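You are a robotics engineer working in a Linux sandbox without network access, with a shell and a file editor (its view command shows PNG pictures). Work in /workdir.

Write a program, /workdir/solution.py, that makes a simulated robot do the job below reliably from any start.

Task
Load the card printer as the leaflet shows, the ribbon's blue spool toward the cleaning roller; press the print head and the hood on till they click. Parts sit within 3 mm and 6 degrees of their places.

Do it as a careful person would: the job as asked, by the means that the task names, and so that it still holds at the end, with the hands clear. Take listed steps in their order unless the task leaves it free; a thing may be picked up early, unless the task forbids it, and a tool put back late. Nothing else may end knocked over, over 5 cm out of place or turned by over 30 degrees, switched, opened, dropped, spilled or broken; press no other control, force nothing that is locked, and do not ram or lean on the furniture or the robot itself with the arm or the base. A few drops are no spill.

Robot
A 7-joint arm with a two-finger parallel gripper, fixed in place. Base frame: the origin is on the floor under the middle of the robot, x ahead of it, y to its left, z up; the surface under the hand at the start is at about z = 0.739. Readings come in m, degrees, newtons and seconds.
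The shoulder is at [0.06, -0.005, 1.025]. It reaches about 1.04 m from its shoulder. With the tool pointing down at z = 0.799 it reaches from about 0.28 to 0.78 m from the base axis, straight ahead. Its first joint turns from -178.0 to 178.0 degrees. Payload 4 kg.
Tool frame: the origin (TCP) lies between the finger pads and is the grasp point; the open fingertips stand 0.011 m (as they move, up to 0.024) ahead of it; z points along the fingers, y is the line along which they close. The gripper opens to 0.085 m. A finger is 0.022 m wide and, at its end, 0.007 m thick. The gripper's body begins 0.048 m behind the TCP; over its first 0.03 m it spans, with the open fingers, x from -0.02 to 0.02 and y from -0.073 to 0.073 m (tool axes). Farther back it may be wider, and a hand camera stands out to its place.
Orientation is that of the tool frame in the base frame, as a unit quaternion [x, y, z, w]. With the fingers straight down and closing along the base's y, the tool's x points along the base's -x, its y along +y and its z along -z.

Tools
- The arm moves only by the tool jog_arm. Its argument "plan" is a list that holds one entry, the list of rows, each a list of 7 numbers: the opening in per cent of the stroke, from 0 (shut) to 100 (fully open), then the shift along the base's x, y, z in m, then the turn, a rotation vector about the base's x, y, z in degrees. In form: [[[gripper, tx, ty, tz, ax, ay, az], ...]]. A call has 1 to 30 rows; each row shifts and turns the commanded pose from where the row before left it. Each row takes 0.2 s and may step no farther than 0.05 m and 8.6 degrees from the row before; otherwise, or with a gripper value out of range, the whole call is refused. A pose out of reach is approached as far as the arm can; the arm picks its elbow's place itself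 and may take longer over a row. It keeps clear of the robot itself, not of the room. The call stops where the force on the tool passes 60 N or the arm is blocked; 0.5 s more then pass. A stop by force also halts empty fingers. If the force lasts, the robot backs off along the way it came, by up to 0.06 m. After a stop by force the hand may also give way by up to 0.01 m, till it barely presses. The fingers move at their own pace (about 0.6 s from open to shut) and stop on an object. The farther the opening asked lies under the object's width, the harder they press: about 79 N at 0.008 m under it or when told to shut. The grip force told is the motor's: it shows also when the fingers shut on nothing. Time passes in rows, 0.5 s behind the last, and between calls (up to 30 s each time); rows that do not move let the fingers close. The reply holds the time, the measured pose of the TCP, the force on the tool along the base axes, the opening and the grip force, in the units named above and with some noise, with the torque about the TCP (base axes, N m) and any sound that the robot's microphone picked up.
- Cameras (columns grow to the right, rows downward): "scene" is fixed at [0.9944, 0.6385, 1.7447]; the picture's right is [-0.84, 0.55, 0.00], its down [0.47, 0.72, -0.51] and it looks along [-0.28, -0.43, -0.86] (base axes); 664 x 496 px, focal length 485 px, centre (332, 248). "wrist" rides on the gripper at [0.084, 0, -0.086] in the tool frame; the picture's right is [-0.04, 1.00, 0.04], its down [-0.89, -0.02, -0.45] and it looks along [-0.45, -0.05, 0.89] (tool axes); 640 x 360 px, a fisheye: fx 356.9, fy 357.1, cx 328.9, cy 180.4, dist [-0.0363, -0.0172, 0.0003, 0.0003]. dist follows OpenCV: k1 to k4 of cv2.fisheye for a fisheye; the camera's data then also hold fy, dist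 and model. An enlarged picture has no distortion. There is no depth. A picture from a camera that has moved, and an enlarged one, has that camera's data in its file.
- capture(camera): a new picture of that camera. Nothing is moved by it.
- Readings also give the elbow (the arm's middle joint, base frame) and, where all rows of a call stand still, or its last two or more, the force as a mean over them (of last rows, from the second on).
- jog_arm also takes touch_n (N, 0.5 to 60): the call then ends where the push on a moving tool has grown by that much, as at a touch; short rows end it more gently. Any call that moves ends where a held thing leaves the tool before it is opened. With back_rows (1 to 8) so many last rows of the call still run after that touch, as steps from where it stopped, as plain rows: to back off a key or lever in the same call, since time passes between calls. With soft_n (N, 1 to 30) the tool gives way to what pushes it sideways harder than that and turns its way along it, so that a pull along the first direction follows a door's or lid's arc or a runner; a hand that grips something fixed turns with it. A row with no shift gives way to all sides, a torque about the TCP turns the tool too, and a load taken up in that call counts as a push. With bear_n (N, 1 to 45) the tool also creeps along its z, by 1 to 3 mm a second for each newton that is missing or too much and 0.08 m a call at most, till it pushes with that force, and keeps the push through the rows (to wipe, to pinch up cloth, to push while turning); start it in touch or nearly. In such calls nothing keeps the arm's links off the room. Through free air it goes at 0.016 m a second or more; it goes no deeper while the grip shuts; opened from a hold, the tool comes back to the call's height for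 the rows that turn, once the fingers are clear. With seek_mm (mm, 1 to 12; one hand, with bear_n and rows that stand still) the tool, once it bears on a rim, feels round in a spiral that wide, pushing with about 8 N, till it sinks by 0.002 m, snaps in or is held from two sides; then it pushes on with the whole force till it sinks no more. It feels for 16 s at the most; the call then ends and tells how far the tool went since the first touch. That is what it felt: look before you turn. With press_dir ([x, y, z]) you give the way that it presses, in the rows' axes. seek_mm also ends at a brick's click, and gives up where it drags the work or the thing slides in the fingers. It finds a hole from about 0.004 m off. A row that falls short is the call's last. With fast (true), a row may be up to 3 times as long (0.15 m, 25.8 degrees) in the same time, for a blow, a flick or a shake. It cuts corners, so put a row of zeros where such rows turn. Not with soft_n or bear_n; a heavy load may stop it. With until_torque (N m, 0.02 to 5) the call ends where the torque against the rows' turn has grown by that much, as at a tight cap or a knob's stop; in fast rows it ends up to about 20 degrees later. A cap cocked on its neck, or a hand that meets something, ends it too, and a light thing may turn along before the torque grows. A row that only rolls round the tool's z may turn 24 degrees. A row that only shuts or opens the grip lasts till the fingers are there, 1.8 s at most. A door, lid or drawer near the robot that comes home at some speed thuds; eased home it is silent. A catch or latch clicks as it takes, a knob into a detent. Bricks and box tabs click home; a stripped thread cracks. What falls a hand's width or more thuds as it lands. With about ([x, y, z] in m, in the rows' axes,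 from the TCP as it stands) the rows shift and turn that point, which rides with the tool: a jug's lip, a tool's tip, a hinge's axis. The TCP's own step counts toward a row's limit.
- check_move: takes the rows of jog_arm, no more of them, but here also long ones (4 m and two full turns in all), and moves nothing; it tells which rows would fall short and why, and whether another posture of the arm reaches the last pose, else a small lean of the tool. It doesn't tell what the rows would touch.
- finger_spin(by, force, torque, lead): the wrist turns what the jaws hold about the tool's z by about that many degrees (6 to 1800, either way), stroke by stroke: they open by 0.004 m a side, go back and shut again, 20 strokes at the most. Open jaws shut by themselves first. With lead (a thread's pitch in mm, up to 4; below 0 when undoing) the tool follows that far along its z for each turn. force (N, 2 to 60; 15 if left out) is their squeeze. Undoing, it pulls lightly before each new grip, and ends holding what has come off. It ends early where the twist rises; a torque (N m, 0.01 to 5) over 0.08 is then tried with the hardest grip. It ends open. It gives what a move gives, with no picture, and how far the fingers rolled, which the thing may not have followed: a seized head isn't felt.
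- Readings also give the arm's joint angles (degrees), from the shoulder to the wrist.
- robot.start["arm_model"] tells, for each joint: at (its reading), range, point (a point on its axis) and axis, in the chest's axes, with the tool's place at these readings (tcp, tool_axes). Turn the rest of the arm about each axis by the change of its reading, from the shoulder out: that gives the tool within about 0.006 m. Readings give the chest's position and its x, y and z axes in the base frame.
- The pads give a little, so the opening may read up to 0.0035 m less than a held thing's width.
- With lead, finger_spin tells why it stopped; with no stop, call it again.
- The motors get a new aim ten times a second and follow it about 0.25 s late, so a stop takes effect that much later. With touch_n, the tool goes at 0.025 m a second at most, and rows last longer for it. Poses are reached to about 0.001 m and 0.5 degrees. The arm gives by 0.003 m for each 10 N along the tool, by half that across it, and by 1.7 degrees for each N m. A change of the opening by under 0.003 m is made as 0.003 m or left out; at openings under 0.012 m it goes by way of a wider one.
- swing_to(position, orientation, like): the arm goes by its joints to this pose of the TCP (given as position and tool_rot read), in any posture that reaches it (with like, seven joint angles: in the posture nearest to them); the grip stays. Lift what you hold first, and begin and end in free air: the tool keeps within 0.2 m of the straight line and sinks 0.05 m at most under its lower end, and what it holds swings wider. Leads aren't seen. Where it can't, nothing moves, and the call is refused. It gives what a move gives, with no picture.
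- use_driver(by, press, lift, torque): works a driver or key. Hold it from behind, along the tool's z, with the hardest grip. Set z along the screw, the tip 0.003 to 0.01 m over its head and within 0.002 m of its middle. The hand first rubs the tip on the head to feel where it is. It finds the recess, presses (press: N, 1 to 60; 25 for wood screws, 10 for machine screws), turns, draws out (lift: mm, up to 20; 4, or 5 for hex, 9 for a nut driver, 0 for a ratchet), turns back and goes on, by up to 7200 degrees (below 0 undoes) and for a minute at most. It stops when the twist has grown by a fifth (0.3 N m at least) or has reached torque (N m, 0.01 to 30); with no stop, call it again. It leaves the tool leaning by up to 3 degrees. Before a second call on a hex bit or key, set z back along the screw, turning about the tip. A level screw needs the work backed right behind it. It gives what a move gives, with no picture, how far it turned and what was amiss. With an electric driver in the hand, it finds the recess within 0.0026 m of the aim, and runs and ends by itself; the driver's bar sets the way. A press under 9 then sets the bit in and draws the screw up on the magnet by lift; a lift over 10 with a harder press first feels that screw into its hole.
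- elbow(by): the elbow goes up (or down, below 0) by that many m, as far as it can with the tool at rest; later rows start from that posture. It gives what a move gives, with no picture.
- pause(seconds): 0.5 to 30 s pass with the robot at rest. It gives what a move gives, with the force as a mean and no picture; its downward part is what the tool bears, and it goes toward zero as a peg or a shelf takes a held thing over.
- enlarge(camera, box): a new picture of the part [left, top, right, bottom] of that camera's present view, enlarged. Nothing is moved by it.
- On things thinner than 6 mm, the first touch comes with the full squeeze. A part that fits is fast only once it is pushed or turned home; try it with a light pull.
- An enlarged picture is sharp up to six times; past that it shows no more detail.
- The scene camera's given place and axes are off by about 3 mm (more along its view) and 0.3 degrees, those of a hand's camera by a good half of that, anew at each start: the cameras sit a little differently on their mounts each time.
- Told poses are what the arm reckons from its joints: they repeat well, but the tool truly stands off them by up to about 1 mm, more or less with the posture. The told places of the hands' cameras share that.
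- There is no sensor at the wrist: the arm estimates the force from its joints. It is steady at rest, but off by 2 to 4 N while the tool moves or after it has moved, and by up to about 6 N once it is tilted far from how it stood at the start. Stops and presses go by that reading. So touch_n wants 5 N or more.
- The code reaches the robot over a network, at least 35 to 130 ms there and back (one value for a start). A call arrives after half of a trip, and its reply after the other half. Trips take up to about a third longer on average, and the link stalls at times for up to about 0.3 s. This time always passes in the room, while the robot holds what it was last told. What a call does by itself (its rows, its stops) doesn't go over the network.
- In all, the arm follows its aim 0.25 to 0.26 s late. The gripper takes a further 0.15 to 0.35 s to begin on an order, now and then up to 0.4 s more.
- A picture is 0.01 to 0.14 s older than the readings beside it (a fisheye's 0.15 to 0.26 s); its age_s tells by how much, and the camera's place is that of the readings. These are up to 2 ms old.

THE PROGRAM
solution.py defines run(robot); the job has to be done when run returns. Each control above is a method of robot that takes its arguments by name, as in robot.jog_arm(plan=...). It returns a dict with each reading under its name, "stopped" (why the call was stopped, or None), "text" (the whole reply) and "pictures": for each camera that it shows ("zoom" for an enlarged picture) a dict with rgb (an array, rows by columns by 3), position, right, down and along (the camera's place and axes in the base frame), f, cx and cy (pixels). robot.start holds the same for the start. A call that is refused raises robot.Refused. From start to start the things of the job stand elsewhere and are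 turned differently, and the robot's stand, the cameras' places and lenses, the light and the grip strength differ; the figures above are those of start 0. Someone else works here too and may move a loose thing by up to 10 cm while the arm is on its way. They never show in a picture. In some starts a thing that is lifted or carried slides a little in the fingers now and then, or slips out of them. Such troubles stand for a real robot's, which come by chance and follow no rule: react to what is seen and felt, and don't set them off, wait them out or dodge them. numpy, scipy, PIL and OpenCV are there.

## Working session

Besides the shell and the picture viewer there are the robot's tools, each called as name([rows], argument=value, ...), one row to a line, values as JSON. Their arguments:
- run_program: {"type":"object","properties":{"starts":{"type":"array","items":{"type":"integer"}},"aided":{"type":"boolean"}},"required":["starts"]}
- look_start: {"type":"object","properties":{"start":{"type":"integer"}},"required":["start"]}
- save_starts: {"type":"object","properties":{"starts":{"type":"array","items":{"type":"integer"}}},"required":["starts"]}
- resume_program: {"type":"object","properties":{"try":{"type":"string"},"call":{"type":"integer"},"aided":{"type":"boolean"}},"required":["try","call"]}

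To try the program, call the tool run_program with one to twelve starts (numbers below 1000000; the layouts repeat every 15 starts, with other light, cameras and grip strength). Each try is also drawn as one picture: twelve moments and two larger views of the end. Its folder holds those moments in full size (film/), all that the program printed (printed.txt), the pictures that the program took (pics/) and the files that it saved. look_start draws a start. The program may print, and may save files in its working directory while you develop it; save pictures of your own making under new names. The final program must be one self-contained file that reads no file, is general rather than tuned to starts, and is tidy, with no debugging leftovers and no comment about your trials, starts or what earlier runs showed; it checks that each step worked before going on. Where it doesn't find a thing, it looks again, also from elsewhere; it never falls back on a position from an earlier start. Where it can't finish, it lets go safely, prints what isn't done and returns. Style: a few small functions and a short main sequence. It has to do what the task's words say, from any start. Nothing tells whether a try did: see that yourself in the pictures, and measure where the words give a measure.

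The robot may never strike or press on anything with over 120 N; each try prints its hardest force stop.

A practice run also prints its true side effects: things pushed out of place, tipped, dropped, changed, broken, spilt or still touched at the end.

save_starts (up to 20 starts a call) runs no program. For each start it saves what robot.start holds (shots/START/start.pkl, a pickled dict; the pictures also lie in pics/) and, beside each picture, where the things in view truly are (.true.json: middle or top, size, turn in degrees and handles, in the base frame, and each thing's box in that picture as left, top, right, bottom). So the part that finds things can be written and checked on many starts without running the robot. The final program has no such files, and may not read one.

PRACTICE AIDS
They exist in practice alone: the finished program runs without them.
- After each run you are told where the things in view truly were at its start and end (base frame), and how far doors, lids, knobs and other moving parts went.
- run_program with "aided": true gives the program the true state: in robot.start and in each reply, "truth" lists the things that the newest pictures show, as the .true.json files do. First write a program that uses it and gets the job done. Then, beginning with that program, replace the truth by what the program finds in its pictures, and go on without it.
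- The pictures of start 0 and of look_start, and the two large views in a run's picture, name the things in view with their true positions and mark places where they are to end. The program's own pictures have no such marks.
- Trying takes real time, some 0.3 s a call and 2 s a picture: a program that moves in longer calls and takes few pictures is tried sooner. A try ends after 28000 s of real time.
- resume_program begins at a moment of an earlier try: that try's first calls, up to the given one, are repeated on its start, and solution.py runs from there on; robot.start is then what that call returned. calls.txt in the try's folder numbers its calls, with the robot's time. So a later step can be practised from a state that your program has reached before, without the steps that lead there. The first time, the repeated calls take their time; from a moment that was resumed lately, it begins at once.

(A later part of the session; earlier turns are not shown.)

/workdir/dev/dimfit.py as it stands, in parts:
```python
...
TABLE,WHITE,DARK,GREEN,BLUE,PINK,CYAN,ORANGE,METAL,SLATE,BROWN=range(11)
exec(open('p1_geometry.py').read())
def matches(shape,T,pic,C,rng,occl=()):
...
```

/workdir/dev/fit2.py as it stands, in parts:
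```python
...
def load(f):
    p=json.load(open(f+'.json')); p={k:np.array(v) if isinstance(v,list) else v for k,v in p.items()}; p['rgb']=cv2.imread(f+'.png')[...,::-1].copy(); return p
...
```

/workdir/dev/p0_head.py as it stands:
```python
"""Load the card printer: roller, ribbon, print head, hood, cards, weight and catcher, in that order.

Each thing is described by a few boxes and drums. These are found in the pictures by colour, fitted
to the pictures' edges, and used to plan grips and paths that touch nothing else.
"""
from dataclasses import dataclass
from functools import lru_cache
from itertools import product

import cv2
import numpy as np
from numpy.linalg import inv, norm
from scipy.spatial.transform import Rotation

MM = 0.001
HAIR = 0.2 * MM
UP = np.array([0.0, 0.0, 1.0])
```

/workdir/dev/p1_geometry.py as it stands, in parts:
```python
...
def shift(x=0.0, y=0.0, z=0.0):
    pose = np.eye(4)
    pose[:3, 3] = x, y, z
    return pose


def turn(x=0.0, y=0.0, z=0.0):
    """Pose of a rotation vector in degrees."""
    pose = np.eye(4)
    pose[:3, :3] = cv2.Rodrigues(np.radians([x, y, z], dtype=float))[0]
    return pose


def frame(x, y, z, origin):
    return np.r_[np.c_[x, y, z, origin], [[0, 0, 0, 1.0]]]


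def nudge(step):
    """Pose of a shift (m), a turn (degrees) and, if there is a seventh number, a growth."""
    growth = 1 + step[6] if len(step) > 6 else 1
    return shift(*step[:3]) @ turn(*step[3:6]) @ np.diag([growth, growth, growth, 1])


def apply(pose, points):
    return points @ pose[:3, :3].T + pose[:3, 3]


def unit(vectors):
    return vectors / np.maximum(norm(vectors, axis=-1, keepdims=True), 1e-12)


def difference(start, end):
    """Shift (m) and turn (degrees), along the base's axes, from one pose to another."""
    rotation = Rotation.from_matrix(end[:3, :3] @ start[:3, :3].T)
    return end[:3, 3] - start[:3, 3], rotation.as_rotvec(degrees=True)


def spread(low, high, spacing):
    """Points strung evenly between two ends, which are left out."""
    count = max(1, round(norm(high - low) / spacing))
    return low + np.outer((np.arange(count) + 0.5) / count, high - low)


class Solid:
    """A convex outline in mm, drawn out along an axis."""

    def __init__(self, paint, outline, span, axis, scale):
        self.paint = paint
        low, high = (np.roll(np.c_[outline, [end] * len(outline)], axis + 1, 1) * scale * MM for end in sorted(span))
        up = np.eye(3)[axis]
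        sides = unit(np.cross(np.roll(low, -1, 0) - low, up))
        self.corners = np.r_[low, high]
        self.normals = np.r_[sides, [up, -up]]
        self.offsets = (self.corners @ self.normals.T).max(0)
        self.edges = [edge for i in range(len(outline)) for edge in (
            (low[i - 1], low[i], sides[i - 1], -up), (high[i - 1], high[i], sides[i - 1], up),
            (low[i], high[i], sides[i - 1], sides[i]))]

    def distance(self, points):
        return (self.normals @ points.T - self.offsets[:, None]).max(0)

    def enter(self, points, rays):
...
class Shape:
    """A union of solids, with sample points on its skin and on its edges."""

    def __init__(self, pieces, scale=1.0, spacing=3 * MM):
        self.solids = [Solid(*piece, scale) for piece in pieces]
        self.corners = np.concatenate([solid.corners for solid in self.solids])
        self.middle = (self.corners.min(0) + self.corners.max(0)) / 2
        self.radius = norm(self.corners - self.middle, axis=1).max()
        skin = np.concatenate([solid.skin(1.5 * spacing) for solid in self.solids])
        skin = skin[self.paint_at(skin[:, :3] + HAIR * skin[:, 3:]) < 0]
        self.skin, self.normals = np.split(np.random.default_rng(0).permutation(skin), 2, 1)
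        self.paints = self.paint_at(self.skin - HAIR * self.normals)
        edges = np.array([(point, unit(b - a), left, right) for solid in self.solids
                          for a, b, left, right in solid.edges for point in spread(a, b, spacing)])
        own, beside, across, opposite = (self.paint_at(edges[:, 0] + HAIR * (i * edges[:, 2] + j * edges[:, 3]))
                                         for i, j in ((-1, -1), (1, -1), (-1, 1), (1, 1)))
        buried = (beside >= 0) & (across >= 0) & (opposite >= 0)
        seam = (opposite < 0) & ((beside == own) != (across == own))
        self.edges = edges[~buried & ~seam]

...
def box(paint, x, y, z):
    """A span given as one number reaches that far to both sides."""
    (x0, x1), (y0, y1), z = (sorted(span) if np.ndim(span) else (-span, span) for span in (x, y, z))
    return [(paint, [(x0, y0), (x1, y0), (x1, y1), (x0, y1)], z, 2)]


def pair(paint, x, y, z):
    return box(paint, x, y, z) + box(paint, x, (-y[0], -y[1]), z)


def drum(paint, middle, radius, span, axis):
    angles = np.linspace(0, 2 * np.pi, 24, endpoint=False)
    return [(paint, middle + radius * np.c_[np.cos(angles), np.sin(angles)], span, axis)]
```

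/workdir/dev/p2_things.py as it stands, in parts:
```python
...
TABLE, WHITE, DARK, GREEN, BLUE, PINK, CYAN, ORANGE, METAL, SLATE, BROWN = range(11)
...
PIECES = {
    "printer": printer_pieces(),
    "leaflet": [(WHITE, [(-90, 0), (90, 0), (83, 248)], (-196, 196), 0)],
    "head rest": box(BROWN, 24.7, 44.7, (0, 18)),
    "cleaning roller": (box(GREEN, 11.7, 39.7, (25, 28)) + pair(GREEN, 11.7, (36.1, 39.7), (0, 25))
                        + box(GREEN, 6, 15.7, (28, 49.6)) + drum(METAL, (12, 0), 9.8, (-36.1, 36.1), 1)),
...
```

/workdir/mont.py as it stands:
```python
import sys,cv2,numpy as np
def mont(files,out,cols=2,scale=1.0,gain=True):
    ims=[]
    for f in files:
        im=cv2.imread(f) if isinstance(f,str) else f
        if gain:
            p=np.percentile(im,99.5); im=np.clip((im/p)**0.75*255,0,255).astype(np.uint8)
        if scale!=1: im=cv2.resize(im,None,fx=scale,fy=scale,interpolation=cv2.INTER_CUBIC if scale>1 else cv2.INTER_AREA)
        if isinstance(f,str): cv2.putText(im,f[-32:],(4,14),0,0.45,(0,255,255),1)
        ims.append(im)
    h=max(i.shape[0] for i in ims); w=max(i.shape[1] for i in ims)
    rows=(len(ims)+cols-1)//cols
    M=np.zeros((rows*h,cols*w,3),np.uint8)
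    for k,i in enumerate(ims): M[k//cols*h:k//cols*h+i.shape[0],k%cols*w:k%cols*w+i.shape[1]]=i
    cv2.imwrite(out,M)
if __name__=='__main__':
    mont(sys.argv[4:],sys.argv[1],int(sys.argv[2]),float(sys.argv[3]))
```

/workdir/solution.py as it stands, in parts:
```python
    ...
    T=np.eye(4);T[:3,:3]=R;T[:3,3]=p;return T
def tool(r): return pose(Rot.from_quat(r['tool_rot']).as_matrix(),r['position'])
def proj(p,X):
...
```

View /tmp/a.png

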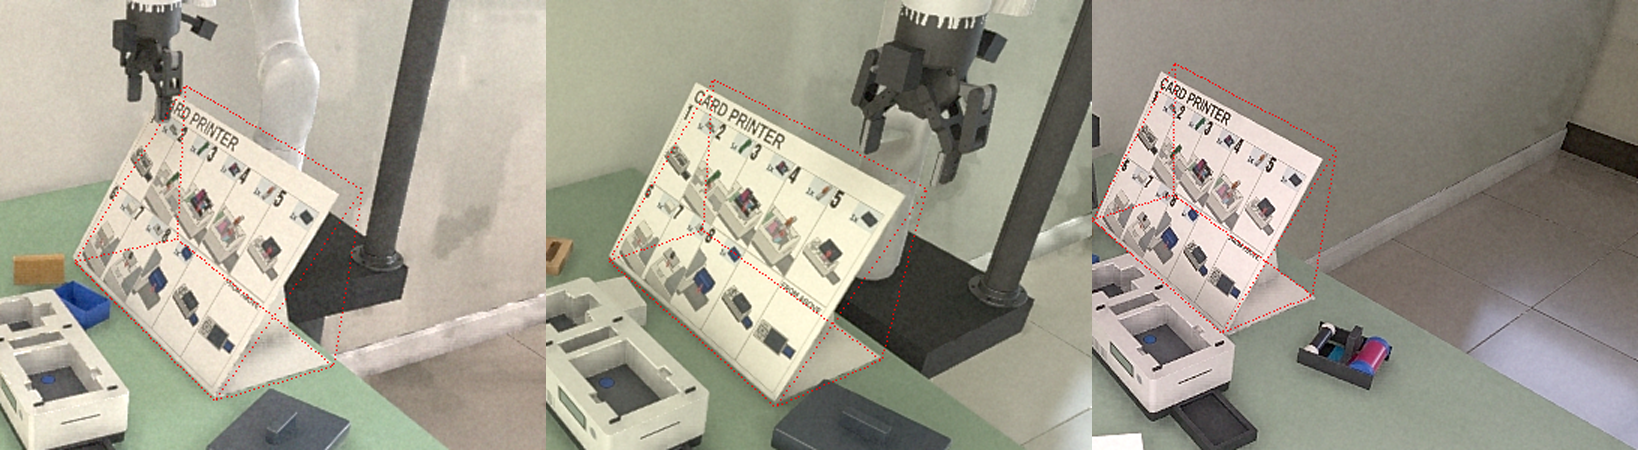

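```bash
cd /workdir/dev; python3 - <<'E'
s=open('p0_head.py').read()
s=s.replace("from dataclasses import dataclass\nfrom functools import lru_cache","from dataclasses import dataclass, replace\nfrom functools import cached_property, lru_cache")
s+='''class Setback(Exception):
    """A step did not work out and has to be tried afresh."""


'''
open('p0_head.py','w').write(s)
s=open('p1_geometry.py').read()
s=s.replace('''    """Pose of a shift (m), a turn (degrees) and, if there is a seventh number, a growth."""
    growth = 1 + step[6] if len(step) > 6 else 1
    return shift(*step[:3]) @ turn(*step[3:6]) @ np.diag([growth, growth, growth, 1])
''','''    return shift(*step[:3]) @ turn(*step[3:6])
''')
s=s.replace('''        return (self.normals @ points.T - self.offsets[:, None]).max(0)
''','''        """Exact for a box, a lower bound otherwise; negative inside."""
        heights = self.normals @ points.T - self.offsets[:, None]
        if len(self.normals) != 6:
            return heights.max(0)
        return norm(np.maximum(heights, 0), axis=0) + np.minimum(heights.max(0), 0)
''')
s=s.replace("span, axis, scale):","span, axis):").replace(" * scale * MM"," * MM").replace("pieces, scale=1.0, spacing=3 * MM):","pieces):").replace("Solid(*piece, scale)","Solid(*piece)")
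s=s.replace("        skin = np.concatenate([solid.skin(","        spacing = max(2.5 * MM, self.radius / 32)\n        skin = np.concatenate([solid.skin(")
s+='''@dataclass(frozen=True, eq=False)
class Thing:
    """A shape at its size and place."""

    name: str
    shape: Shape
    pose: np.ndarray
    scale: float = 1.0

    def outward(self, points):
        return apply(self.pose, points * self.scale)

    def inward(self, points):
        return (points - self.pose[:3, 3]) @ self.pose[:3, :3] / self.scale

    @cached_property
    def middle(self):
        return self.outward(self.shape.middle)

    @property
    def radius(self):
        return self.shape.radius * self.scale

    def at(self, pose):
        return replace(self, pose=pose)

    def stepped(self, step):
        """Shifted and turned along the base's axes, and grown by the seventh number."""
        origin = self.pose[:3, 3]
        return replace(self, pose=shift(*origin) @ nudge(step) @ shift(*-origin) @ self.pose,
                       scale=self.scale * (1 + step[6]))

    def resting(self, attitude, spot):
        """Turned as given, with its middle over the spot and its lowest corner at the spot's height."""
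        turned = self.at(frame(*attitude[:3, :3].T, (0, 0, 0)))
        foot = (*turned.middle[:2], turned.outward(self.shape.corners)[:, 2].min())
        return self.at(shift(*np.subtract(spot, foot)) @ turned.pose)

    def distance(self, points, within=0.1):
        distances = np.full(len(points), within)
        local = self.inward(points)
        near = (abs(local - self.shape.middle) < self.shape.size / 2 + within).all(1)
        if near.any():
            distances[near] = np.minimum(self.shape.distance(local[near]) * self.scale, within)
        return distances

    def hides(self, points, eye):
        hidden = norm(np.cross(self.middle - eye, unit(points - eye)), axis=1) < self.radius
        if hidden.any():
            hidden[hidden] = self.shape.hides(self.inward(points[hidden]), self.inward(eye))
        return hidden


'''
s=s.replace("        self.radius = norm(self.corners","        self.size = np.ptp(self.corners, axis=0)\n        self.radius = norm(self.corners")
open('p1_geometry.py','w').write(s)
s=open('p2_things.py').read()
s=s.replace('''[(WHITE, [(-90, 0), (90, 0), (83, 248)], (-196, 196), 0)],''','''[(WHITE, [(-89, 1.5), (-86.4, 0), (55.9, 246.5), (53.3, 248)], (-196, 196), 0),
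                (WHITE, [(-86.4, 0), (90, 0), (-16, 122)], (-196, 196), 0)],''')
s+='''@dataclass(frozen=True)
class Part:
    seat: tuple             # x and z of its foot in the printer
    depth: float            # how far it sinks from the first contact to its seat
    handle: tuple           # x of the handle's middle, and its half sizes along x and y
    floors: tuple           # heights that the fingertips may reach down to, the best first
    closings: tuple         # directions (degrees from x) along which the jaws may close, the best first
    squeeze: float = 9      # how far under the handle's width the jaws are sent
    turns: tuple = (0, 180)  # ways round in which it may be seated
    clicks: bool = False


PARTS = {
    "cleaning roller": Part((-73.5, 60), 28, (0, 6, 16), (31,), (0, 90)),
    "ribbon cassette": Part((14.5, 46), 42, (-9, 6.5, 17), (45,), (0, 90), turns=(0,)),
    "print head": Part((34.5, 55), 33, (0, 6, 15), (35,), (90, 0), clicks=True),
    "hood": Part((-2, 88), 22, (0, 30, 8), (35,), (90, 0), clicks=True),
    "card stack": Part((-149.5, 46), 42, (0, 42.8, 27), (16, 24), (90,), squeeze=4),
    "card weight": Part((-149.5, 84), 4, (0, 11, 11), (8,), tuple(range(0, 180, 15))),
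    "card catcher": Part((152.5, 14), 10, (0, 46, 30), (14, 22), (90,), squeeze=3),
}


def fingertip(gap):
    """How far the fingertips stand ahead of the tool's origin (mm) at an opening (mm)."""
    return np.sqrt(57 ** 2 - (gap / 2 - 6) ** 2) - 32.7


@lru_cache(maxsize=None)
def hand_shape(gap):
    """Gripper and cameras in the tool frame, at an opening in whole mm."""
    tip, pad = fingertip(gap), gap / 2
    fingers = (pair(DARK, 11, (pad, pad + 7), (tip - 38, tip)) + pair(DARK, 8, (pad + 7, pad + 13.5), (tip - 38, tip - 5))
               + pair(DARK, 15, (pad, pad + 33), (tip - 56, tip - 38))
               + pair(DARK, 20, (0, 63 + gap / 8), (-98, tip - 56)))
    body = drum(DARK, (0, 0), 38, (-200, -98), 2) + box(DARK, (-56, -30), 18, (-123, -83))
    cameras = box(DARK, (38, 112), 25, (-128, -88)) + box(DARK, (35, 80), 47, (-169, -138))
    return Shape(fingers + body + cameras)


'''
open('p2_things.py','w').write(s)
E
cat > p3_vision.py <<'E'
# ---------------------------------------------------------------- seeing

# Mean and spread of each paint's lightness, red less green and blue less green, relative to the table.
TINTS = np.array([
    [(-0.05, 0.0, 0.0), (0.3, 0.016, 0.02)], [(0.35, 0.04, 0.04), (0.25, 0.02, 0.022)],
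    [(-0.8, 0.03, 0.06), (0.35, 0.03, 0.04)], [(-0.55, -0.19, -0.1), (0.35, 0.06, 0.06)],
    [(-0.55, -0.07, 0.28), (0.4, 0.06, 0.08)], [(-0.4, 0.3, 0.2), (0.4, 0.09, 0.06)],
    [(-0.8, -0.16, 0.15), (0.4, 0.08, 0.05)], [(-0.25, 0.27, -0.13), (0.3, 0.07, 0.06)],
    [(-0.15, 0.035, 0.035), (0.35, 0.02, 0.03)], [(-0.55, 0.005, 0.09), (0.35, 0.022, 0.03)],
    [(-0.28, 0.13, -0.06), (0.3, 0.04, 0.04)]], np.float32)

# Leeway of a fit: shifts (m), turns (degrees) and growth.
FIXED = np.full(7, 1e-7)
SLIDING = np.array([0.02, 0.02, 0.0005, 0.3, 0.3, 10, 1e-7])
UNSIZED = np.array([0.02, 0.02, 0.01, 0.02, 0.02, 10, 0.05])
FREE = np.array([0.005, 0.005, 0.005, 5, 5, 5, 1e-7])
MOUNT_ERROR = {"wrist": np.repeat([0.002, 0.2], 3), "scene": np.repeat([0.005, 0.4], 3)}
ARM_ERROR = {"wrist": np.repeat([0.0006, 0.06], 3)}


class View:
    """An undistorted picture with its camera's place."""

    def __init__(self, camera, picture, mount, hand, table_colour):
        self.camera, self.mount, self.hand, self.table_colour = camera, mount, hand, table_colour
        self.told = frame(picture["right"], picture["down"], picture["along"], picture["position"])
        self.focal, self.centre = picture["f"], np.array([picture["cx"], picture["cy"]]) - 0.5
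        self.image = cv2.GaussianBlur(picture["rgb"].astype(np.float32), (0, 0), 0.9)
        self.size = np.array(self.image.shape[1::-1])

    @property
    def pose(self):
        return self.told @ self.mount

    @property
    def eye(self):
        return self.pose[:3, 3]

    def project(self, points):
        local = apply(inv(self.pose), points)
        return local[..., :2] / np.maximum(local[..., 2:], 1e-4) * self.focal + self.centre

    def frames(self, pixels):
        return ((pixels > 3) & (pixels < self.size - 4)).all(-1)

    def shows(self, points, things):
        shown = self.frames(self.project(points))
        for thing in (*things, self.hand):
            shown[shown] = ~thing.hides(points[shown], self.eye)
        return shown

    def cells(self, pixels):
        """Rows and columns of the picture at these pixels."""
        whole = np.clip(pixels + 0.5, 0, self.size - 1).astype(int)
        return whole[..., 1], whole[..., 0]

    @cached_property
    def paints(self):
        """For each paint, a map of how well the pixels suit it, from 0 to 1."""
        red, green, blue = np.moveaxis(self.image / self.table_colour, -1, 0)
        total = red + green + blue + 0.15
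        tint = np.stack([np.log(total / 3.15), (red - green) / total, (blue - green) / total], -1)
        odds = np.array([np.exp(-0.5 * (((tint - mean) / width) ** 2).sum(-1)) / width.prod() for mean, width in TINTS])
        maps = odds / (odds + odds[TABLE] + 30)
        maps[TABLE] = odds[TABLE] / (odds[TABLE] + odds[1:].max(0) + 30)
        return maps

    def suits(self, paints, points):
        return self.paints[(paints, *self.cells(self.project(points)))]

    def outline(self, thing, others):
        """The thing's edge samples that this view should show."""
        edges = thing.shape.edges
        facing = np.einsum("ik,ijk->ij", thing.inward(self.eye) - edges[:, 0], edges[:, 2:])
        edges = edges[((edges[:, 2] * edges[:, 3]).sum(1) < 0.8) | (facing.prod(1) < 0)]
        return edges[self.shows(thing.outward(edges[:, 0]), [thing, *others])]

    def match(self, thing, edges, reach):
        """Looks across each edge for a step of colour: its direction, offset, strength and the span searched."""
        points = thing.outward(edges[:, 0])
        pixels = self.project(points)
        along = unit(self.project(thing.outward(edges[:, 0] + MM * edges[:, 1])) - pixels)
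        across = along[:, ::-1] * (1, -1)
        span = max(2.0, reach * self.focal / np.median(norm(points - self.eye, axis=1)))
        offsets = np.arange(-round(2 * span) - 2, round(2 * span) + 3) / 2
        lines = pixels[:, None] + offsets[:, None] * across[:, None]
        colours = np.mean([cv2.remap(self.image, (lines + side * along[:, None]).astype(np.float32), None,
                                     cv2.INTER_LINEAR, borderMode=cv2.BORDER_REPLICATE) for side in range(-2, 3)], 0)
        slope = norm(colours[:, 2:] - colours[:, :-2], axis=2)
        before, here, after = slope[:, :-2], slope[:, 1:-1], slope[:, 2:]
        peaks = here * ((here >= before) & (here > after))
        best = np.arange(len(edges)), (np.sqrt(peaks) * np.exp(-(offsets[2:-2] / span) ** 2)).argmax(1)
        fraction = (before - after)[best] / np.minimum((before - 2 * here + after)[best], -1e-6)
        return across, offsets[2:-2][best[1]] + np.clip(fraction, -1, 1) / 4, np.clip((peaks[best] - 2) / 4, 0, 1), span


def fit(leeways, views, others=(), reaches=(5, 4, 3, 2, 1.5, 1, 1), sway=None):
    """Moves things, each within its leeway, till their edges lie on those of the pictures.

    The cameras named in sway may move as well; the views keep that correction.
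    """
    first, sway = list(leeways), sway or {}
    things, mounts = first, [view.mount for view in views]
    widths = np.concatenate([*leeways.values(), *sway.values()])
    columns = {camera: 7 * len(first) + 6 * i + np.arange(6) for i, camera in enumerate(sway)}
    steps = np.zeros(len(widths))
    for count, reach in enumerate(reaches):
        if count % 3 == 0:
            outlines = [(i, view, view.outline(thing, [*others, *things[:i], *things[i + 1:]]))
                        for i, thing in enumerate(things) for view in views]
        stiffness, pull = np.diag(widths ** -2), -steps / widths ** 2
        for i, view, edges in outlines:
            if not len(edges):
                continue
            across, offsets, strengths, span = view.match(things[i], edges, reach * MM)
            points = things[i].outward(edges[:, 0])
            local, arms = apply(inv(view.pose), points), points - things[i].pose[:3, 3]
            gain = np.c_[across, -(across * local[:, :2]).sum(1) / local[:, 2]] * view.focal / local[:, 2:]
            base_gain = gain @ view.pose[:3, :3].T
            rates = np.zeros((len(edges), len(widths)))
            rates[:, 7 * i:7 * i + 7] = np.c_[base_gain, np.radians(np.cross(arms, base_gain)), (base_gain * arms).sum(1)]
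            if view.camera in sway:
                rates[:, columns[view.camera]] = -np.c_[gain, np.radians(np.cross(local, gain))]
            weights = 0.1 * strengths / (1 + (3 * offsets / span) ** 2)
            stiffness += rates.T @ (rates * weights[:, None])
            pull += rates.T @ (weights * offsets)
        steps += np.linalg.solve(stiffness, pull)
        things = [thing.stepped(steps[7 * i:7 * i + 7]) for i, thing in enumerate(first)]
        for view, mount in zip(views, mounts):
            if view.camera in sway:
                view.mount = mount @ nudge(steps[columns[view.camera]])
    return things


def likeness(thing, views, others=()):
    """How well the pictures bear out the thing's edges and colours at this place, from 0 to 1."""
    edges, colours = [np.zeros(10)], [np.zeros(5)]
    for view in views:
        outline = view.outline(thing, others)
        if len(outline):
            _, offsets, strengths, span = view.match(thing, outline, MM)
            edges.append(strengths * (abs(offsets) < 0.6 * span))
        points = thing.outward(thing.shape.skin[:800])
        shown = view.shows(points, [thing, *others]) & (thing.shape.normals[:800] @ thing.pose[2, :3] > 0.3)
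        colours.append(view.suits(thing.shape.paints[:800][shown], points[shown]))
    return np.concatenate(edges).mean() * np.concatenate(colours).mean()


def grid(middle, half_x, half_y, spacing):
    xs, ys = (np.arange(-half, half + spacing / 2, spacing) for half in (half_x, half_y))
    return middle + np.array(list(product(xs, ys, [0.0])))


def stencil(thing):
    """Points on top of a thing with their paints, and points on the surface round it."""
    skin = thing.outward(thing.shape.skin)
    top = (thing.shape.normals @ thing.pose[2, :3] > 0.3) & ~thing.hides(skin, thing.middle + UP)
    flat = skin * (1, 1, 0)
    ring = flat + unit(flat - thing.middle * (1, 1, 0)) * (0.005 + thing.radius / 8)
    ring = ring[~thing.hides(flat + 0.6 * (ring - flat), thing.middle + 10 * UP)]
    return skin[top][:70], thing.shape.paints[top][:70], ring[:30]


def guesses(thing, attitude, spots, views, others, count):
    """The places at which the thing's colours fit best, if it rests in this attitude on one of the spots."""
    model = thing.resting(attitude, (0, 0, 0))
    top, paints, ring = stencil(model)
    main = np.bincount(paints).argmax()
    yaws = np.arange(0, 360, np.clip(0.6 / thing.radius, 5, 12))
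    scores = np.zeros((len(views), len(spots), len(yaws)))
    for view, table in zip(views, scores):
        core = spots[:, None] + model.middle + (top[:12] - model.middle) * (0.3, 0.3, 1)
        likely = np.max([view.suits(paint, core) for paint in set(paints)], 0).mean(1) > 0.35
        likely[likely] = view.shows(core[likely].mean(1), others)
        for i, yaw in enumerate(yaws):
            inside, outside = (spots[likely, None] + apply(turn(z=yaw), points) for points in (top, ring))
            table[likely, i] = view.suits(paints, inside).mean(1) * (1 - 0.5 * view.suits(main, outside).mean(1))
    scores = scores.max(0) + scores.mean(0) / 2
    found = []
    while len(found) < count and scores.max() > 0.35:
        spot, yaw = np.unravel_index(scores.argmax(), scores.shape)
        found.append(model.at(shift(*spots[spot]) @ turn(z=yaws[yaw]) @ model.pose))
        alike = abs((yaws - yaws[yaw] + 180) % 360 - 180) < 25
        scores[np.ix_(norm(spots - spots[spot], axis=1) < thing.radius / 3, alike)] = 0
        scores[norm(spots - spots[spot], axis=1) < thing.radius] *= 0.93
    return found


def best_fit(candidates, leeway, views, others, reaches=(7, 5, 4, 3, 2, 1.5, 1, 1)):
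    """Fits each candidate; gives the best likeness and the thing that has it."""
    fitted = [fit({thing: leeway}, views, others, reaches)[0] for thing in candidates]
    return max(((likeness(thing, views, others), thing) for thing in fitted), key=lambda entry: entry[0], default=(0, None))


E
cat > p4_arm.py <<'E'
# ---------------------------------------------------------------- the arm

STROKE = 85
LINK_RADIUS = 0.052


class Arm:
    """The robot's kinematics and its plain moves."""

    def __init__(self, robot):
        self.robot, self.reading, self.opening = robot, robot.start, STROKE
        model = robot.start["arm_model"]
        self.chest = frame(*robot.start["chest axes"], robot.start["chest position"])
        self.zero, self.pivots, self.axes, self.limits = (np.array(model[key]) for key in ("at", "point", "axis", "range"))
        self.home = frame(*model["tool_axes"], model["tcp"])
        (self.shoulder, elbow, wrist), tool = self.skeleton(np.zeros(7))
        self.shoulder[:2] = apply(self.chest, self.pivots[0])[:2]
        self.upper, self.fore, self.hand = np.diff([self.shoulder[2], elbow[2], wrist[2], tool[2, 3]])
        self.side = wrist[1] - self.shoulder[1]

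    @property
    def tool(self):
        return frame(*Rotation.from_quat(self.reading["tool_rot"]).as_matrix().T, self.reading["position"])

    @property
    def joints(self):
        return np.array(self.reading["joint angles"])

    @property
    def gap(self):
        return float(np.clip(self.reading["finger_gap"] / MM, 0, STROKE))

    def skeleton(self, joints):
        """Shoulder, elbow and wrist, and the tool's pose."""
        chain, pivots = self.chest, []
        for pivot, axis, angle in zip(self.pivots, self.axes, joints - self.zero):
            pivots.append(apply(chain, pivot))
            chain = chain @ shift(*pivot) @ turn(*unit(axis) * angle) @ shift(*-pivot)
        return np.array(pivots[1::2]), chain @ self.home

    def postures(self, tools):
        """Joint angles with the elbow straight up for a stack of tool poses; NaN where out of reach."""
        x, y, z = (tools[:, :3, 3] - self.hand * tools[:, :3, 2] - self.shoulder).T
        with np.errstate(invalid="ignore"):
            out = np.sqrt(x ** 2 + y ** 2 - self.side ** 2)
            bend = np.arccos((out ** 2 + z ** 2 - self.upper ** 2 - self.fore ** 2) / (2 * self.upper * self.fore))
        heading = np.arctan2(y, x) - np.arctan2(self.side, out)
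        lean = np.arctan2(out, z) - np.arctan2(self.fore * np.sin(bend), self.upper + self.fore * np.cos(bend))
        forearm = Rotation.from_euler("ZY", np.nan_to_num(np.c_[heading, lean + bend])).as_matrix()
        wrist = forearm.transpose(0, 2, 1) @ tools[:, :3, :3] * (-1, -1, 1)
        sign = np.where(wrist[:, 0, 2] < 0, -1, 1)
        twist = -np.arctan2(sign * wrist[:, 1, 2], sign * wrist[:, 0, 2])
        roll = -np.arctan2(sign * wrist[:, 2, 1], -sign * wrist[:, 2, 0])
        return np.degrees(np.c_[heading, lean, 0 * bend, bend, twist, sign * np.arccos(wrist[:, 2, 2].clip(-1, 1)), roll])

    def strain(self, tools):
        """A cost for nearing the joints' ends; infinite where a pose can't be taken."""
        joints = self.postures(tools)
        room = np.minimum(joints - self.limits[:, 0], self.limits[:, 1] - joints)
        cost = (np.maximum(np.array([20, 20, 20, 45, 20, 15, 25]) - room, 0) ** 2).sum(1) / 15
        return np.where((room > 5).all(1), cost, np.inf)

    def swing(self, joints):
        """Goes to a posture by the joints; False if the move was stopped."""
        tool = self.skeleton(joints)[1]
        self.reading = self.robot.swing_to(position=tool[:3, 3].tolist(), like=joints.tolist(),
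                                           orientation=Rotation.from_matrix(tool[:3, :3]).as_quat().tolist())
        return not self.reading["stopped"]

    def jog(self, steps, **options):
        rows = [[100 * self.opening / STROKE, *map(float, step)] for step in steps]
        self.reading = self.robot.jog_arm(plan=[rows], **options)
        return not self.reading["stopped"]

    def glide(self, goal, speed=0.06, **options):
        """Goes straight to a pose at about that speed (m/s); False if the move was stopped."""
        way, rotation = difference(self.tool, goal)
        count = int(np.clip(np.ceil(max(norm(way) / (0.2 * speed), norm(rotation) / 4)), 1, 28))
        return self.jog([np.r_[way, rotation] / count] * count + [np.zeros(6)] * 2, **options)

    def rise(self, height, **options):
        return self.glide(shift(z=height) @ self.tool, **options)

    def set_jaws(self, opening):
        self.opening = float(np.clip(opening, 0, STROKE))
        self.jog([np.zeros(6)] * 4)


E
cat > p5_bench.py <<'E'
# ---------------------------------------------------------------- the bench: what stands where, and ways round it

SEEN = 0.3


@lru_cache(maxsize=None)
def hand_points(gap):
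    """Points over the hand, and the clearance that each of them needs."""
    shape = hand_shape(gap)
    sharp = shape.edges[(shape.edges[:, 2] * shape.edges[:, 3]).sum(1) < 0.8, 0]
    points = np.r_[shape.corners, sharp[::2], shape.skin[:250]]
    return points, np.clip((fingertip(gap) * MM - points[:, 2] - 0.03) / 8, 1.2 * MM, 8 * MM)


class Bench:
    def __init__(self, robot):
        self.robot, self.arm = robot, Arm(robot)
        self.shapes = {name: Shape(pieces) for name, pieces in PIECES.items()}
        self.mounts = {"wrist": np.eye(4), "scene": np.eye(4)}
        self.table_colours, self.things, self.overview = {}, {}, []
        self.table, self.scale = 0.739, 0.98

    def besides(self, *names):
        return [thing for name, thing in self.things.items() if name not in names]

    def spots(self, spacing):
        return grid(np.array([0.62, 0, self.table]), 0.42, 0.9, spacing)

    def seat(self, name, way_round=0):
        x, z = np.multiply(PARTS[name].seat, MM * self.scale)
        return self.things["printer"].pose @ shift(x, 0, z) @ turn(z=way_round)

    def look(self, camera="wrist", at=None, radius=0.25):
        """Takes a picture; one of the scene camera is enlarged round a point if one is given."""
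        start = self.robot.start["pictures"][camera]
        size = np.array(start["rgb"].shape[1::-1])
        if camera == "wrist":
            middle, half = np.array([start["cx"], start["cy"]]), start["f"] * np.array([0.68, 0.38])
        elif at is None:
            middle, half = size / 2, size / 2
        else:
            middle = View(camera, start, self.mounts[camera], None, None).project(at)
            half = radius * start["f"] / norm(at - start["position"]) * size / size[1]
        half = np.minimum(half, size / 2)
        middle = np.clip(middle, half, size - half)
        reply = self.robot.enlarge(camera=camera, box=[int(edge) for edge in (*(middle - half), *(middle + half))])
        hand = Thing("hand", hand_shape(round(self.arm.gap)), self.arm.tool)
        view = View(camera, reply["pictures"]["zoom"], self.mounts[camera], hand, self.table_colours.get(camera))
        if view.table_colour is None:
            pixels = view.project(grid(np.array([0.65, 0.05, self.table]), 0.25, 0.45, 0.01))
            colours = view.image[view.cells(pixels[view.frames(pixels)])]
            greenness = colours[:, 1] / (colours.sum(1) + 30)
            view.table_colour = self.table_colours[camera] = np.median(colours[greenness > np.percentile(greenness, 40)], 0)
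        return view

    def slack(self, joints, opening, obstacles, load=None):
        """The least room to spare round the arm, the hand and a load, whose pose is in the tool frame."""
        (shoulder, elbow, wrist), tool = self.arm.skeleton(joints)
        points, needs = hand_points(round(opening))
        links = np.r_[spread(shoulder, elbow, 0.015), spread(elbow, wrist, 0.015), spread(wrist, wrist + 0.11 * tool[:3, 2], 0.015)]
        points, needs = np.r_[apply(tool, points), links], np.r_[needs, np.full(len(links), LINK_RADIUS)]
        if load:
            carried = apply(tool, load.outward(np.r_[load.shape.skin[:150], load.shape.edges[::8, 0]]))
            points, needs = np.r_[points, carried], np.r_[needs, np.zeros(len(carried))]
        distances = np.min([points[:, 2] - self.table, *(thing.distance(points) for thing in obstacles)], 0)
        return (distances - needs).min()

    def slack_at(self, tool, opening, obstacles, load=None):
        if np.isinf(self.arm.strain(tool[None])[0]):
            return -np.inf
        return self.slack(self.arm.postures(tool[None])[0], opening, obstacles, load)

    def route(self, start, end, load):
        """Postures from start to end, with the shoulder raised no more than it takes to clear everything."""
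        obstacles = self.besides(load.name if load else None)

        def slack(joints):
            return self.slack(joints, max(self.arm.gap, self.arm.opening), obstacles, load)

        def clear(a, b, wanted):
            return all(slack(joints) > wanted for joints in spread(a, b, 3))

        at_start, at_end = slack(start) - 2 * MM, slack(end) - 2 * MM
        lifts = sorted(product((0, 6, 12, 20, 30, 42), repeat=2), key=sum)
        for wanted, (first, last) in product((0.025, 0.01, 0.0), lifts):
            a, b = start - first * np.eye(7)[1], end - last * np.eye(7)[1]
            if clear(a, b, wanted) and clear(start, a, min(wanted, at_start)) and clear(b, end, min(wanted, at_end)):
                pieces = int(abs(b[0] - a[0]) // 50) + 1
                return [a] * (first > 0) + list(np.linspace(a, b, pieces + 1)[1:]) + [end] * (last > 0)
        raise Setback("there is no clear way for the arm")

    def travel(self, tool, load=None):
        for joints in self.route(self.arm.joints, self.arm.postures(tool[None])[0], load):
            if not self.arm.swing(joints):
                raise Setback(f"the arm was stopped on its way: {self.arm.reading['stopped']}")
        self.arm.glide(tool)

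    def look_down_on(self, point, distance, heading=0, slant=(0, 0)):
        """Looks at a point with the hand's camera, as nearly as possible with that heading and slant (degrees)."""
        start = self.robot.start
        camera = inv(Arm(self.robot).tool) @ View("wrist", start["pictures"]["wrist"], np.eye(4), None, None).pose
        outward = np.degrees(np.arctan2(point[1], point[0]))
        options = np.array(list(product(range(-180, 180, 15), range(-45, 46, 15), range(-45, 46, 15), (0, 0.06, 0.12))))
        tools = np.array([shift(*point) @ turn(z=outward) @ turn(x + slant[0], y + slant[1]) @ shift(z=distance + extra)
                          @ turn(z=heading + yaw - 90) @ turn(x=180) @ inv(camera) for yaw, x, y, extra in options])
        costs = self.arm.strain(tools) + norm(options * (0.3, 1, 1, 150), axis=1)
        for i in np.argsort(costs)[:np.isfinite(costs).sum()]:
            if self.slack_at(tools[i], STROKE, self.besides()) > 0.02:
                self.travel(tools[i])
                return self.look()
        raise Setback("there is no place to look from")

    def scan(self, headings=(-35, 0, 35)):
        """Pictures of the whole table from high above it, and from the scene camera."""
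        views = []
        for heading in sorted(headings, reverse=bool(self.arm.tool[1, 3] > 0)):
            self.travel(shift(*self.arm.shoulder) @ turn(z=heading) @ shift(0.57, 0, 0.14) @ turn(y=-17) @ turn(x=180))
            views.append(self.look())
        self.overview = views
        return views

    def search(self, name, views, spots=None, attitudes=None):
        """Looks for a thing of known size on the table and notes its place; False if it isn't seen."""
        thing, others = Thing(name, self.shapes[name], np.eye(4), self.scale), self.besides(name)
        spots = self.spots(0.006) if spots is None else spots
        spots = spots[np.all([other.distance(spots + 0.01 * UP, 0.01) > 0 for other in others], 0)]
        candidates = [guess for attitude in attitudes or ATTITUDES.get(name, [np.eye(4)])
                      for guess in guesses(thing, attitude, spots, views, others, 6)]
        score, found = best_fit(candidates, SLIDING, views, others)
        if score > SEEN:
            self.things[name] = found
        return score > SEEN

    def search_unsized(self, name, views, scales):
        others = self.besides(name)
        candidates = [guess for scale in scales for guess in
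                      guesses(Thing(name, self.shapes[name], np.eye(4), scale), np.eye(4), self.spots(0.012), views, others, 2)]
        score, found = best_fit(candidates, UNSIZED, views, others, (20, 15, 12, 9, 7, 5, 3, 2, 1))
        if score > SEEN:
            self.things[name] = found
        return score > SEEN

    def calibrate(self):
        """Measures the printer from several sides, and with it the table's height and the cameras' true places."""
        printer = self.things["printer"]
        deck = printer.outward(np.array([-0.03, 0, 0.088]))
        views = [self.look_down_on(deck, 0.27, heading, slant) for heading, slant in
                 ((-140, (0, 0)), (-70, (20, -15)), (0, (0, 15)), (0, (0, -25)), (70, (-20, -15)), (140, (0, 0)))]
        fit({printer: FIXED}, [self.printer_view], self.besides("printer"), (12, 9, 6, 4, 3, 2), {"scene": MOUNT_ERROR["scene"]})
        views.append(self.printer_view)
        printer, = fit({printer: UNSIZED}, views, self.besides("printer"), (8, 6, 4, 3, 2, 1.5, 1, 1, 1), MOUNT_ERROR)
        self.things["printer"], self.scale, self.table = printer, printer.scale, printer.pose[2, 3]
        self.mounts = {view.camera: view.mount for view in views}
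        for view in self.overview:
            view.mount = self.mounts[view.camera]

    def survey(self):
        self.arm.rise(max(0.0, 1.13 - self.arm.tool[2, 3]), speed=0.15)
        for headings in ((-35, 0, 35), (-50, -17, 17, 50)):
            views = self.scan(headings) + [self.look("scene")]
            if self.search_unsized("printer", views, (0.94, 1.01)) and self.search_unsized("leaflet", views, (1.0, 1.07, 1.14)):
                break
        else:
            raise Setback("the printer or the leaflet is not to be seen")
        self.printer_view = self.look("scene", self.things["printer"].middle, 0.22)
        self.calibrate()
        for name in ("hood", "ribbon cassette", "card catcher", "cleaning roller", "card stack", "print head", "head rest", "card weight"):
            self.search(name, self.overview)


ATTITUDES = {"print head": [turn(y=-88), np.eye(4)], "head rest": [np.eye(4), turn(y=90), turn(x=90)]}


E
cat > p9_debug.py <<'E'
import time, pickle, json, traceback
np.set_printoptions(precision=2, suppress=True, linewidth=170)
def run(robot):
    b = Bench(robot)
    views = []
    look = b.look
    def spy(*a, **k):
        v = look(*a, **k); views.append((v.camera, v.hand.pose, b.arm.gap, b.arm.reading['joint angles'], b.arm.reading['elbow'])); return v
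    b.look = spy
    swing = b.arm.swing
    def sw(j):
        ok = swing(j); log.append(('swing', j, b.arm.joints - j, b.arm.reading['t'])); return ok
    b.arm.swing = sw
    log = []
    try:
        b.survey()
    except Exception:
        traceback.print_exc()
    pickle.dump(dict(views=views, log=log, things={n: (t.pose, t.scale) for n, t in b.things.items()}, mounts=b.mounts), open('log.pkl', 'wb'))
    print(len(b.things), time.process_time())
E
cat > build.sh <<'E'
#!/bin/sh
cd /workdir/dev; cat p[0-8]_*.py > lib.py
if [ "$1" = final ]; then cp lib.py ../solution.py; else cat lib.py ${1:-p9_debug.py} > ../solution.py; fi
python3 -c "import ast;ast.parse(open('../solution.py').read())"; wc -l ../solution.py
E
chmod +x build.sh; ./build.sh; python3 - <<'E'
from lib import *
import pickle,time
np.set_printoptions(precision=4,suppress=True)
class R: start=pickle.load(open('../shots/0/start.pkl','rb'))
t=time.time();b=Bench(R);print(time.time()-t,{n:(len(s.edges),len(s.skin)) for n,s in b.shapes.items()})
a=b.arm;print(a.shoulder,a.upper,a.fore,a.hand,a.side)
for q in ([20,40,0,70,30,50,-100],[-50,80,0,30,-20,-10,100]):
    print(a.postures(a.skeleton(np.array(q,float))[1][None]))
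t=time.time();print(len(hand_points(40)[0]),time.time()-t)
E
```

```text
776 ../solution.py
0.15785861015319824 {'printer': (1962, 2100), 'leaflet': (454, 2102), 'head rest': (252, 994), 'cleaning roller': (1136, 810), 'ribbon cassette': (2886, 2830), 'print head': (488, 796), 'hood': (488, 2419), 'card stack': (280, 1384), 'card weight': (492, 820), 'card catcher': (580, 2332)}
[0.06   0.     1.0247] 0.420736701286488 0.31432139737677134 0.30950009705309234 0.0011592034204776067
[[  20.0328   40.0019    0.       70.0249   30.0168   49.9889 -100.0345]]
[[-49.9791  79.9956   0.      29.9753 -20.0403  -9.9714 100.0477]]
925 0.0215151309967041
```

run_program(starts=[10])

```text
start 10: the program ran to its end; ended at 17 s after 8 calls; force stops 0; side effects: none; picture: runs/007_start10/film.png
truly, at the start (base frame, m): cleaning roller middle [0.516, 0.036, 0.76], turned -122.0 degrees; ribbon cassette middle [0.72, 0.749, 0.769], turned 80.0 degrees; blank card stack middle [0.643, -0.138, 0.754], turned 144.0 degrees; card weight middle [0.708, 0.594, 0.749], turned -132.0 degrees; card catcher middle [0.507, 0.236, 0.753], turned 60.0 degrees; print head middle [0.417, -0.12, 0.744], turned 10.0 degrees; printer hood middle [0.42, 0.532, 0.764], turned -109.0 degrees; card printer leaflet middle [0.346, 0.174, 0.862], turned 86.0 degrees; card printer middle [0.699, 0.266, 0.783], turned 64.0 degrees; print head rest middle [0.523, -0.077, 0.744], turned 92.0 degrees
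truly, at the end (base frame, m): cleaning roller middle [0.516, 0.036, 0.76], turned -122.0 degrees; ribbon cassette middle [0.72, 0.749, 0.769], turned 80.0 degrees; blank card stack middle [0.643, -0.138, 0.754], turned 144.0 degrees; card weight middle [0.708, 0.594, 0.749], turned -132.0 degrees; card catcher middle [0.507, 0.236, 0.753], turned 60.0 degrees; print head middle [0.417, -0.12, 0.744], turned 10.0 degrees; printer hood middle [0.42, 0.532, 0.764], turned -109.0 degrees
Traceback (most recent call last):
  File "solution.py", line 772, in run
    b.survey()
    ~~~~~~~~^^
  File "solution.py", line 743, in survey
    views = self.scan(headings) + [self.look("scene")]
            ~~~~~~~~~^^^^^^^^^^
  File "solution.py", line 700, in scan
    self.travel(shift(*self.arm.shoulder) @ turn(z=heading) @ shift(0.57, 0, 0.14) @ turn(y=-17) @ turn(x=180))
    ~~~~~~~~~~~^^^^^^^^^^^^^^^^^^^^^^^^^^^^^^^^^^^^^^^^^^^^^^^^^^^^^^^^^^^^^^^^^^^^^^^^^^^^^^^^^^^^^^^^^^^^^^^^
  File "solution.py", line 678, in travel
    raise Setback(f"the arm was stopped on its way: {self.arm.reading['stopped']}")
<run_path>.Setback: the arm was stopped on its way: the arm was blocked (hand on something outside); the commanded pose is now the measured one
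0 0.618063026
```

```bash
cd /workdir/dev; cat ../runs/007_start10/calls.txt; python3 - <<'E'
from u import *
d=pickle.load(open('../runs/007_start10/log.pkl','rb'))
for l in d['log']: print(l)
import glob
F=sorted(glob.glob('../runs/007_start10/film/*'))
mont([F[-1]]+sorted(glob.glob('../runs/007_start10/pics/*zoom.png')),'/tmp/a.png',3,1)
E
```

```text
1 1.4 s jog_arm
2 9.5 s swing_to
3 10.7 s jog_arm
4 10.8 s enlarge
5 13.3 s swing_to
6 14.5 s jog_arm
7 14.6 s enlarge
8 17.2 s swing_to
('swing', array([34.8576, 23.7279,  0.    , 56.9708, -0.042 , 82.3013,  0.1418]), array([-0.9576,  0.2721, -1.5   , -0.5708,  0.542 ,  0.4987, -0.3418]), 9.5)
('swing', array([-0.1424, 23.7279,  0.    , 56.9708, -0.042 , 82.3013,  0.1418]), array([-0.1576,  0.1721,  0.    , -0.3708, -0.158 ,  0.2987, -0.0418]), 13.3)
('swing', array([-35.1424,  23.7279,   0.    ,  56.9708,  -0.042 ,  82.3013,   0.1418]), array([ 4.2424, -0.3279, -1.2   , -0.6708, -3.658 ,  0.2987, -2.5418]), 17.2)
```

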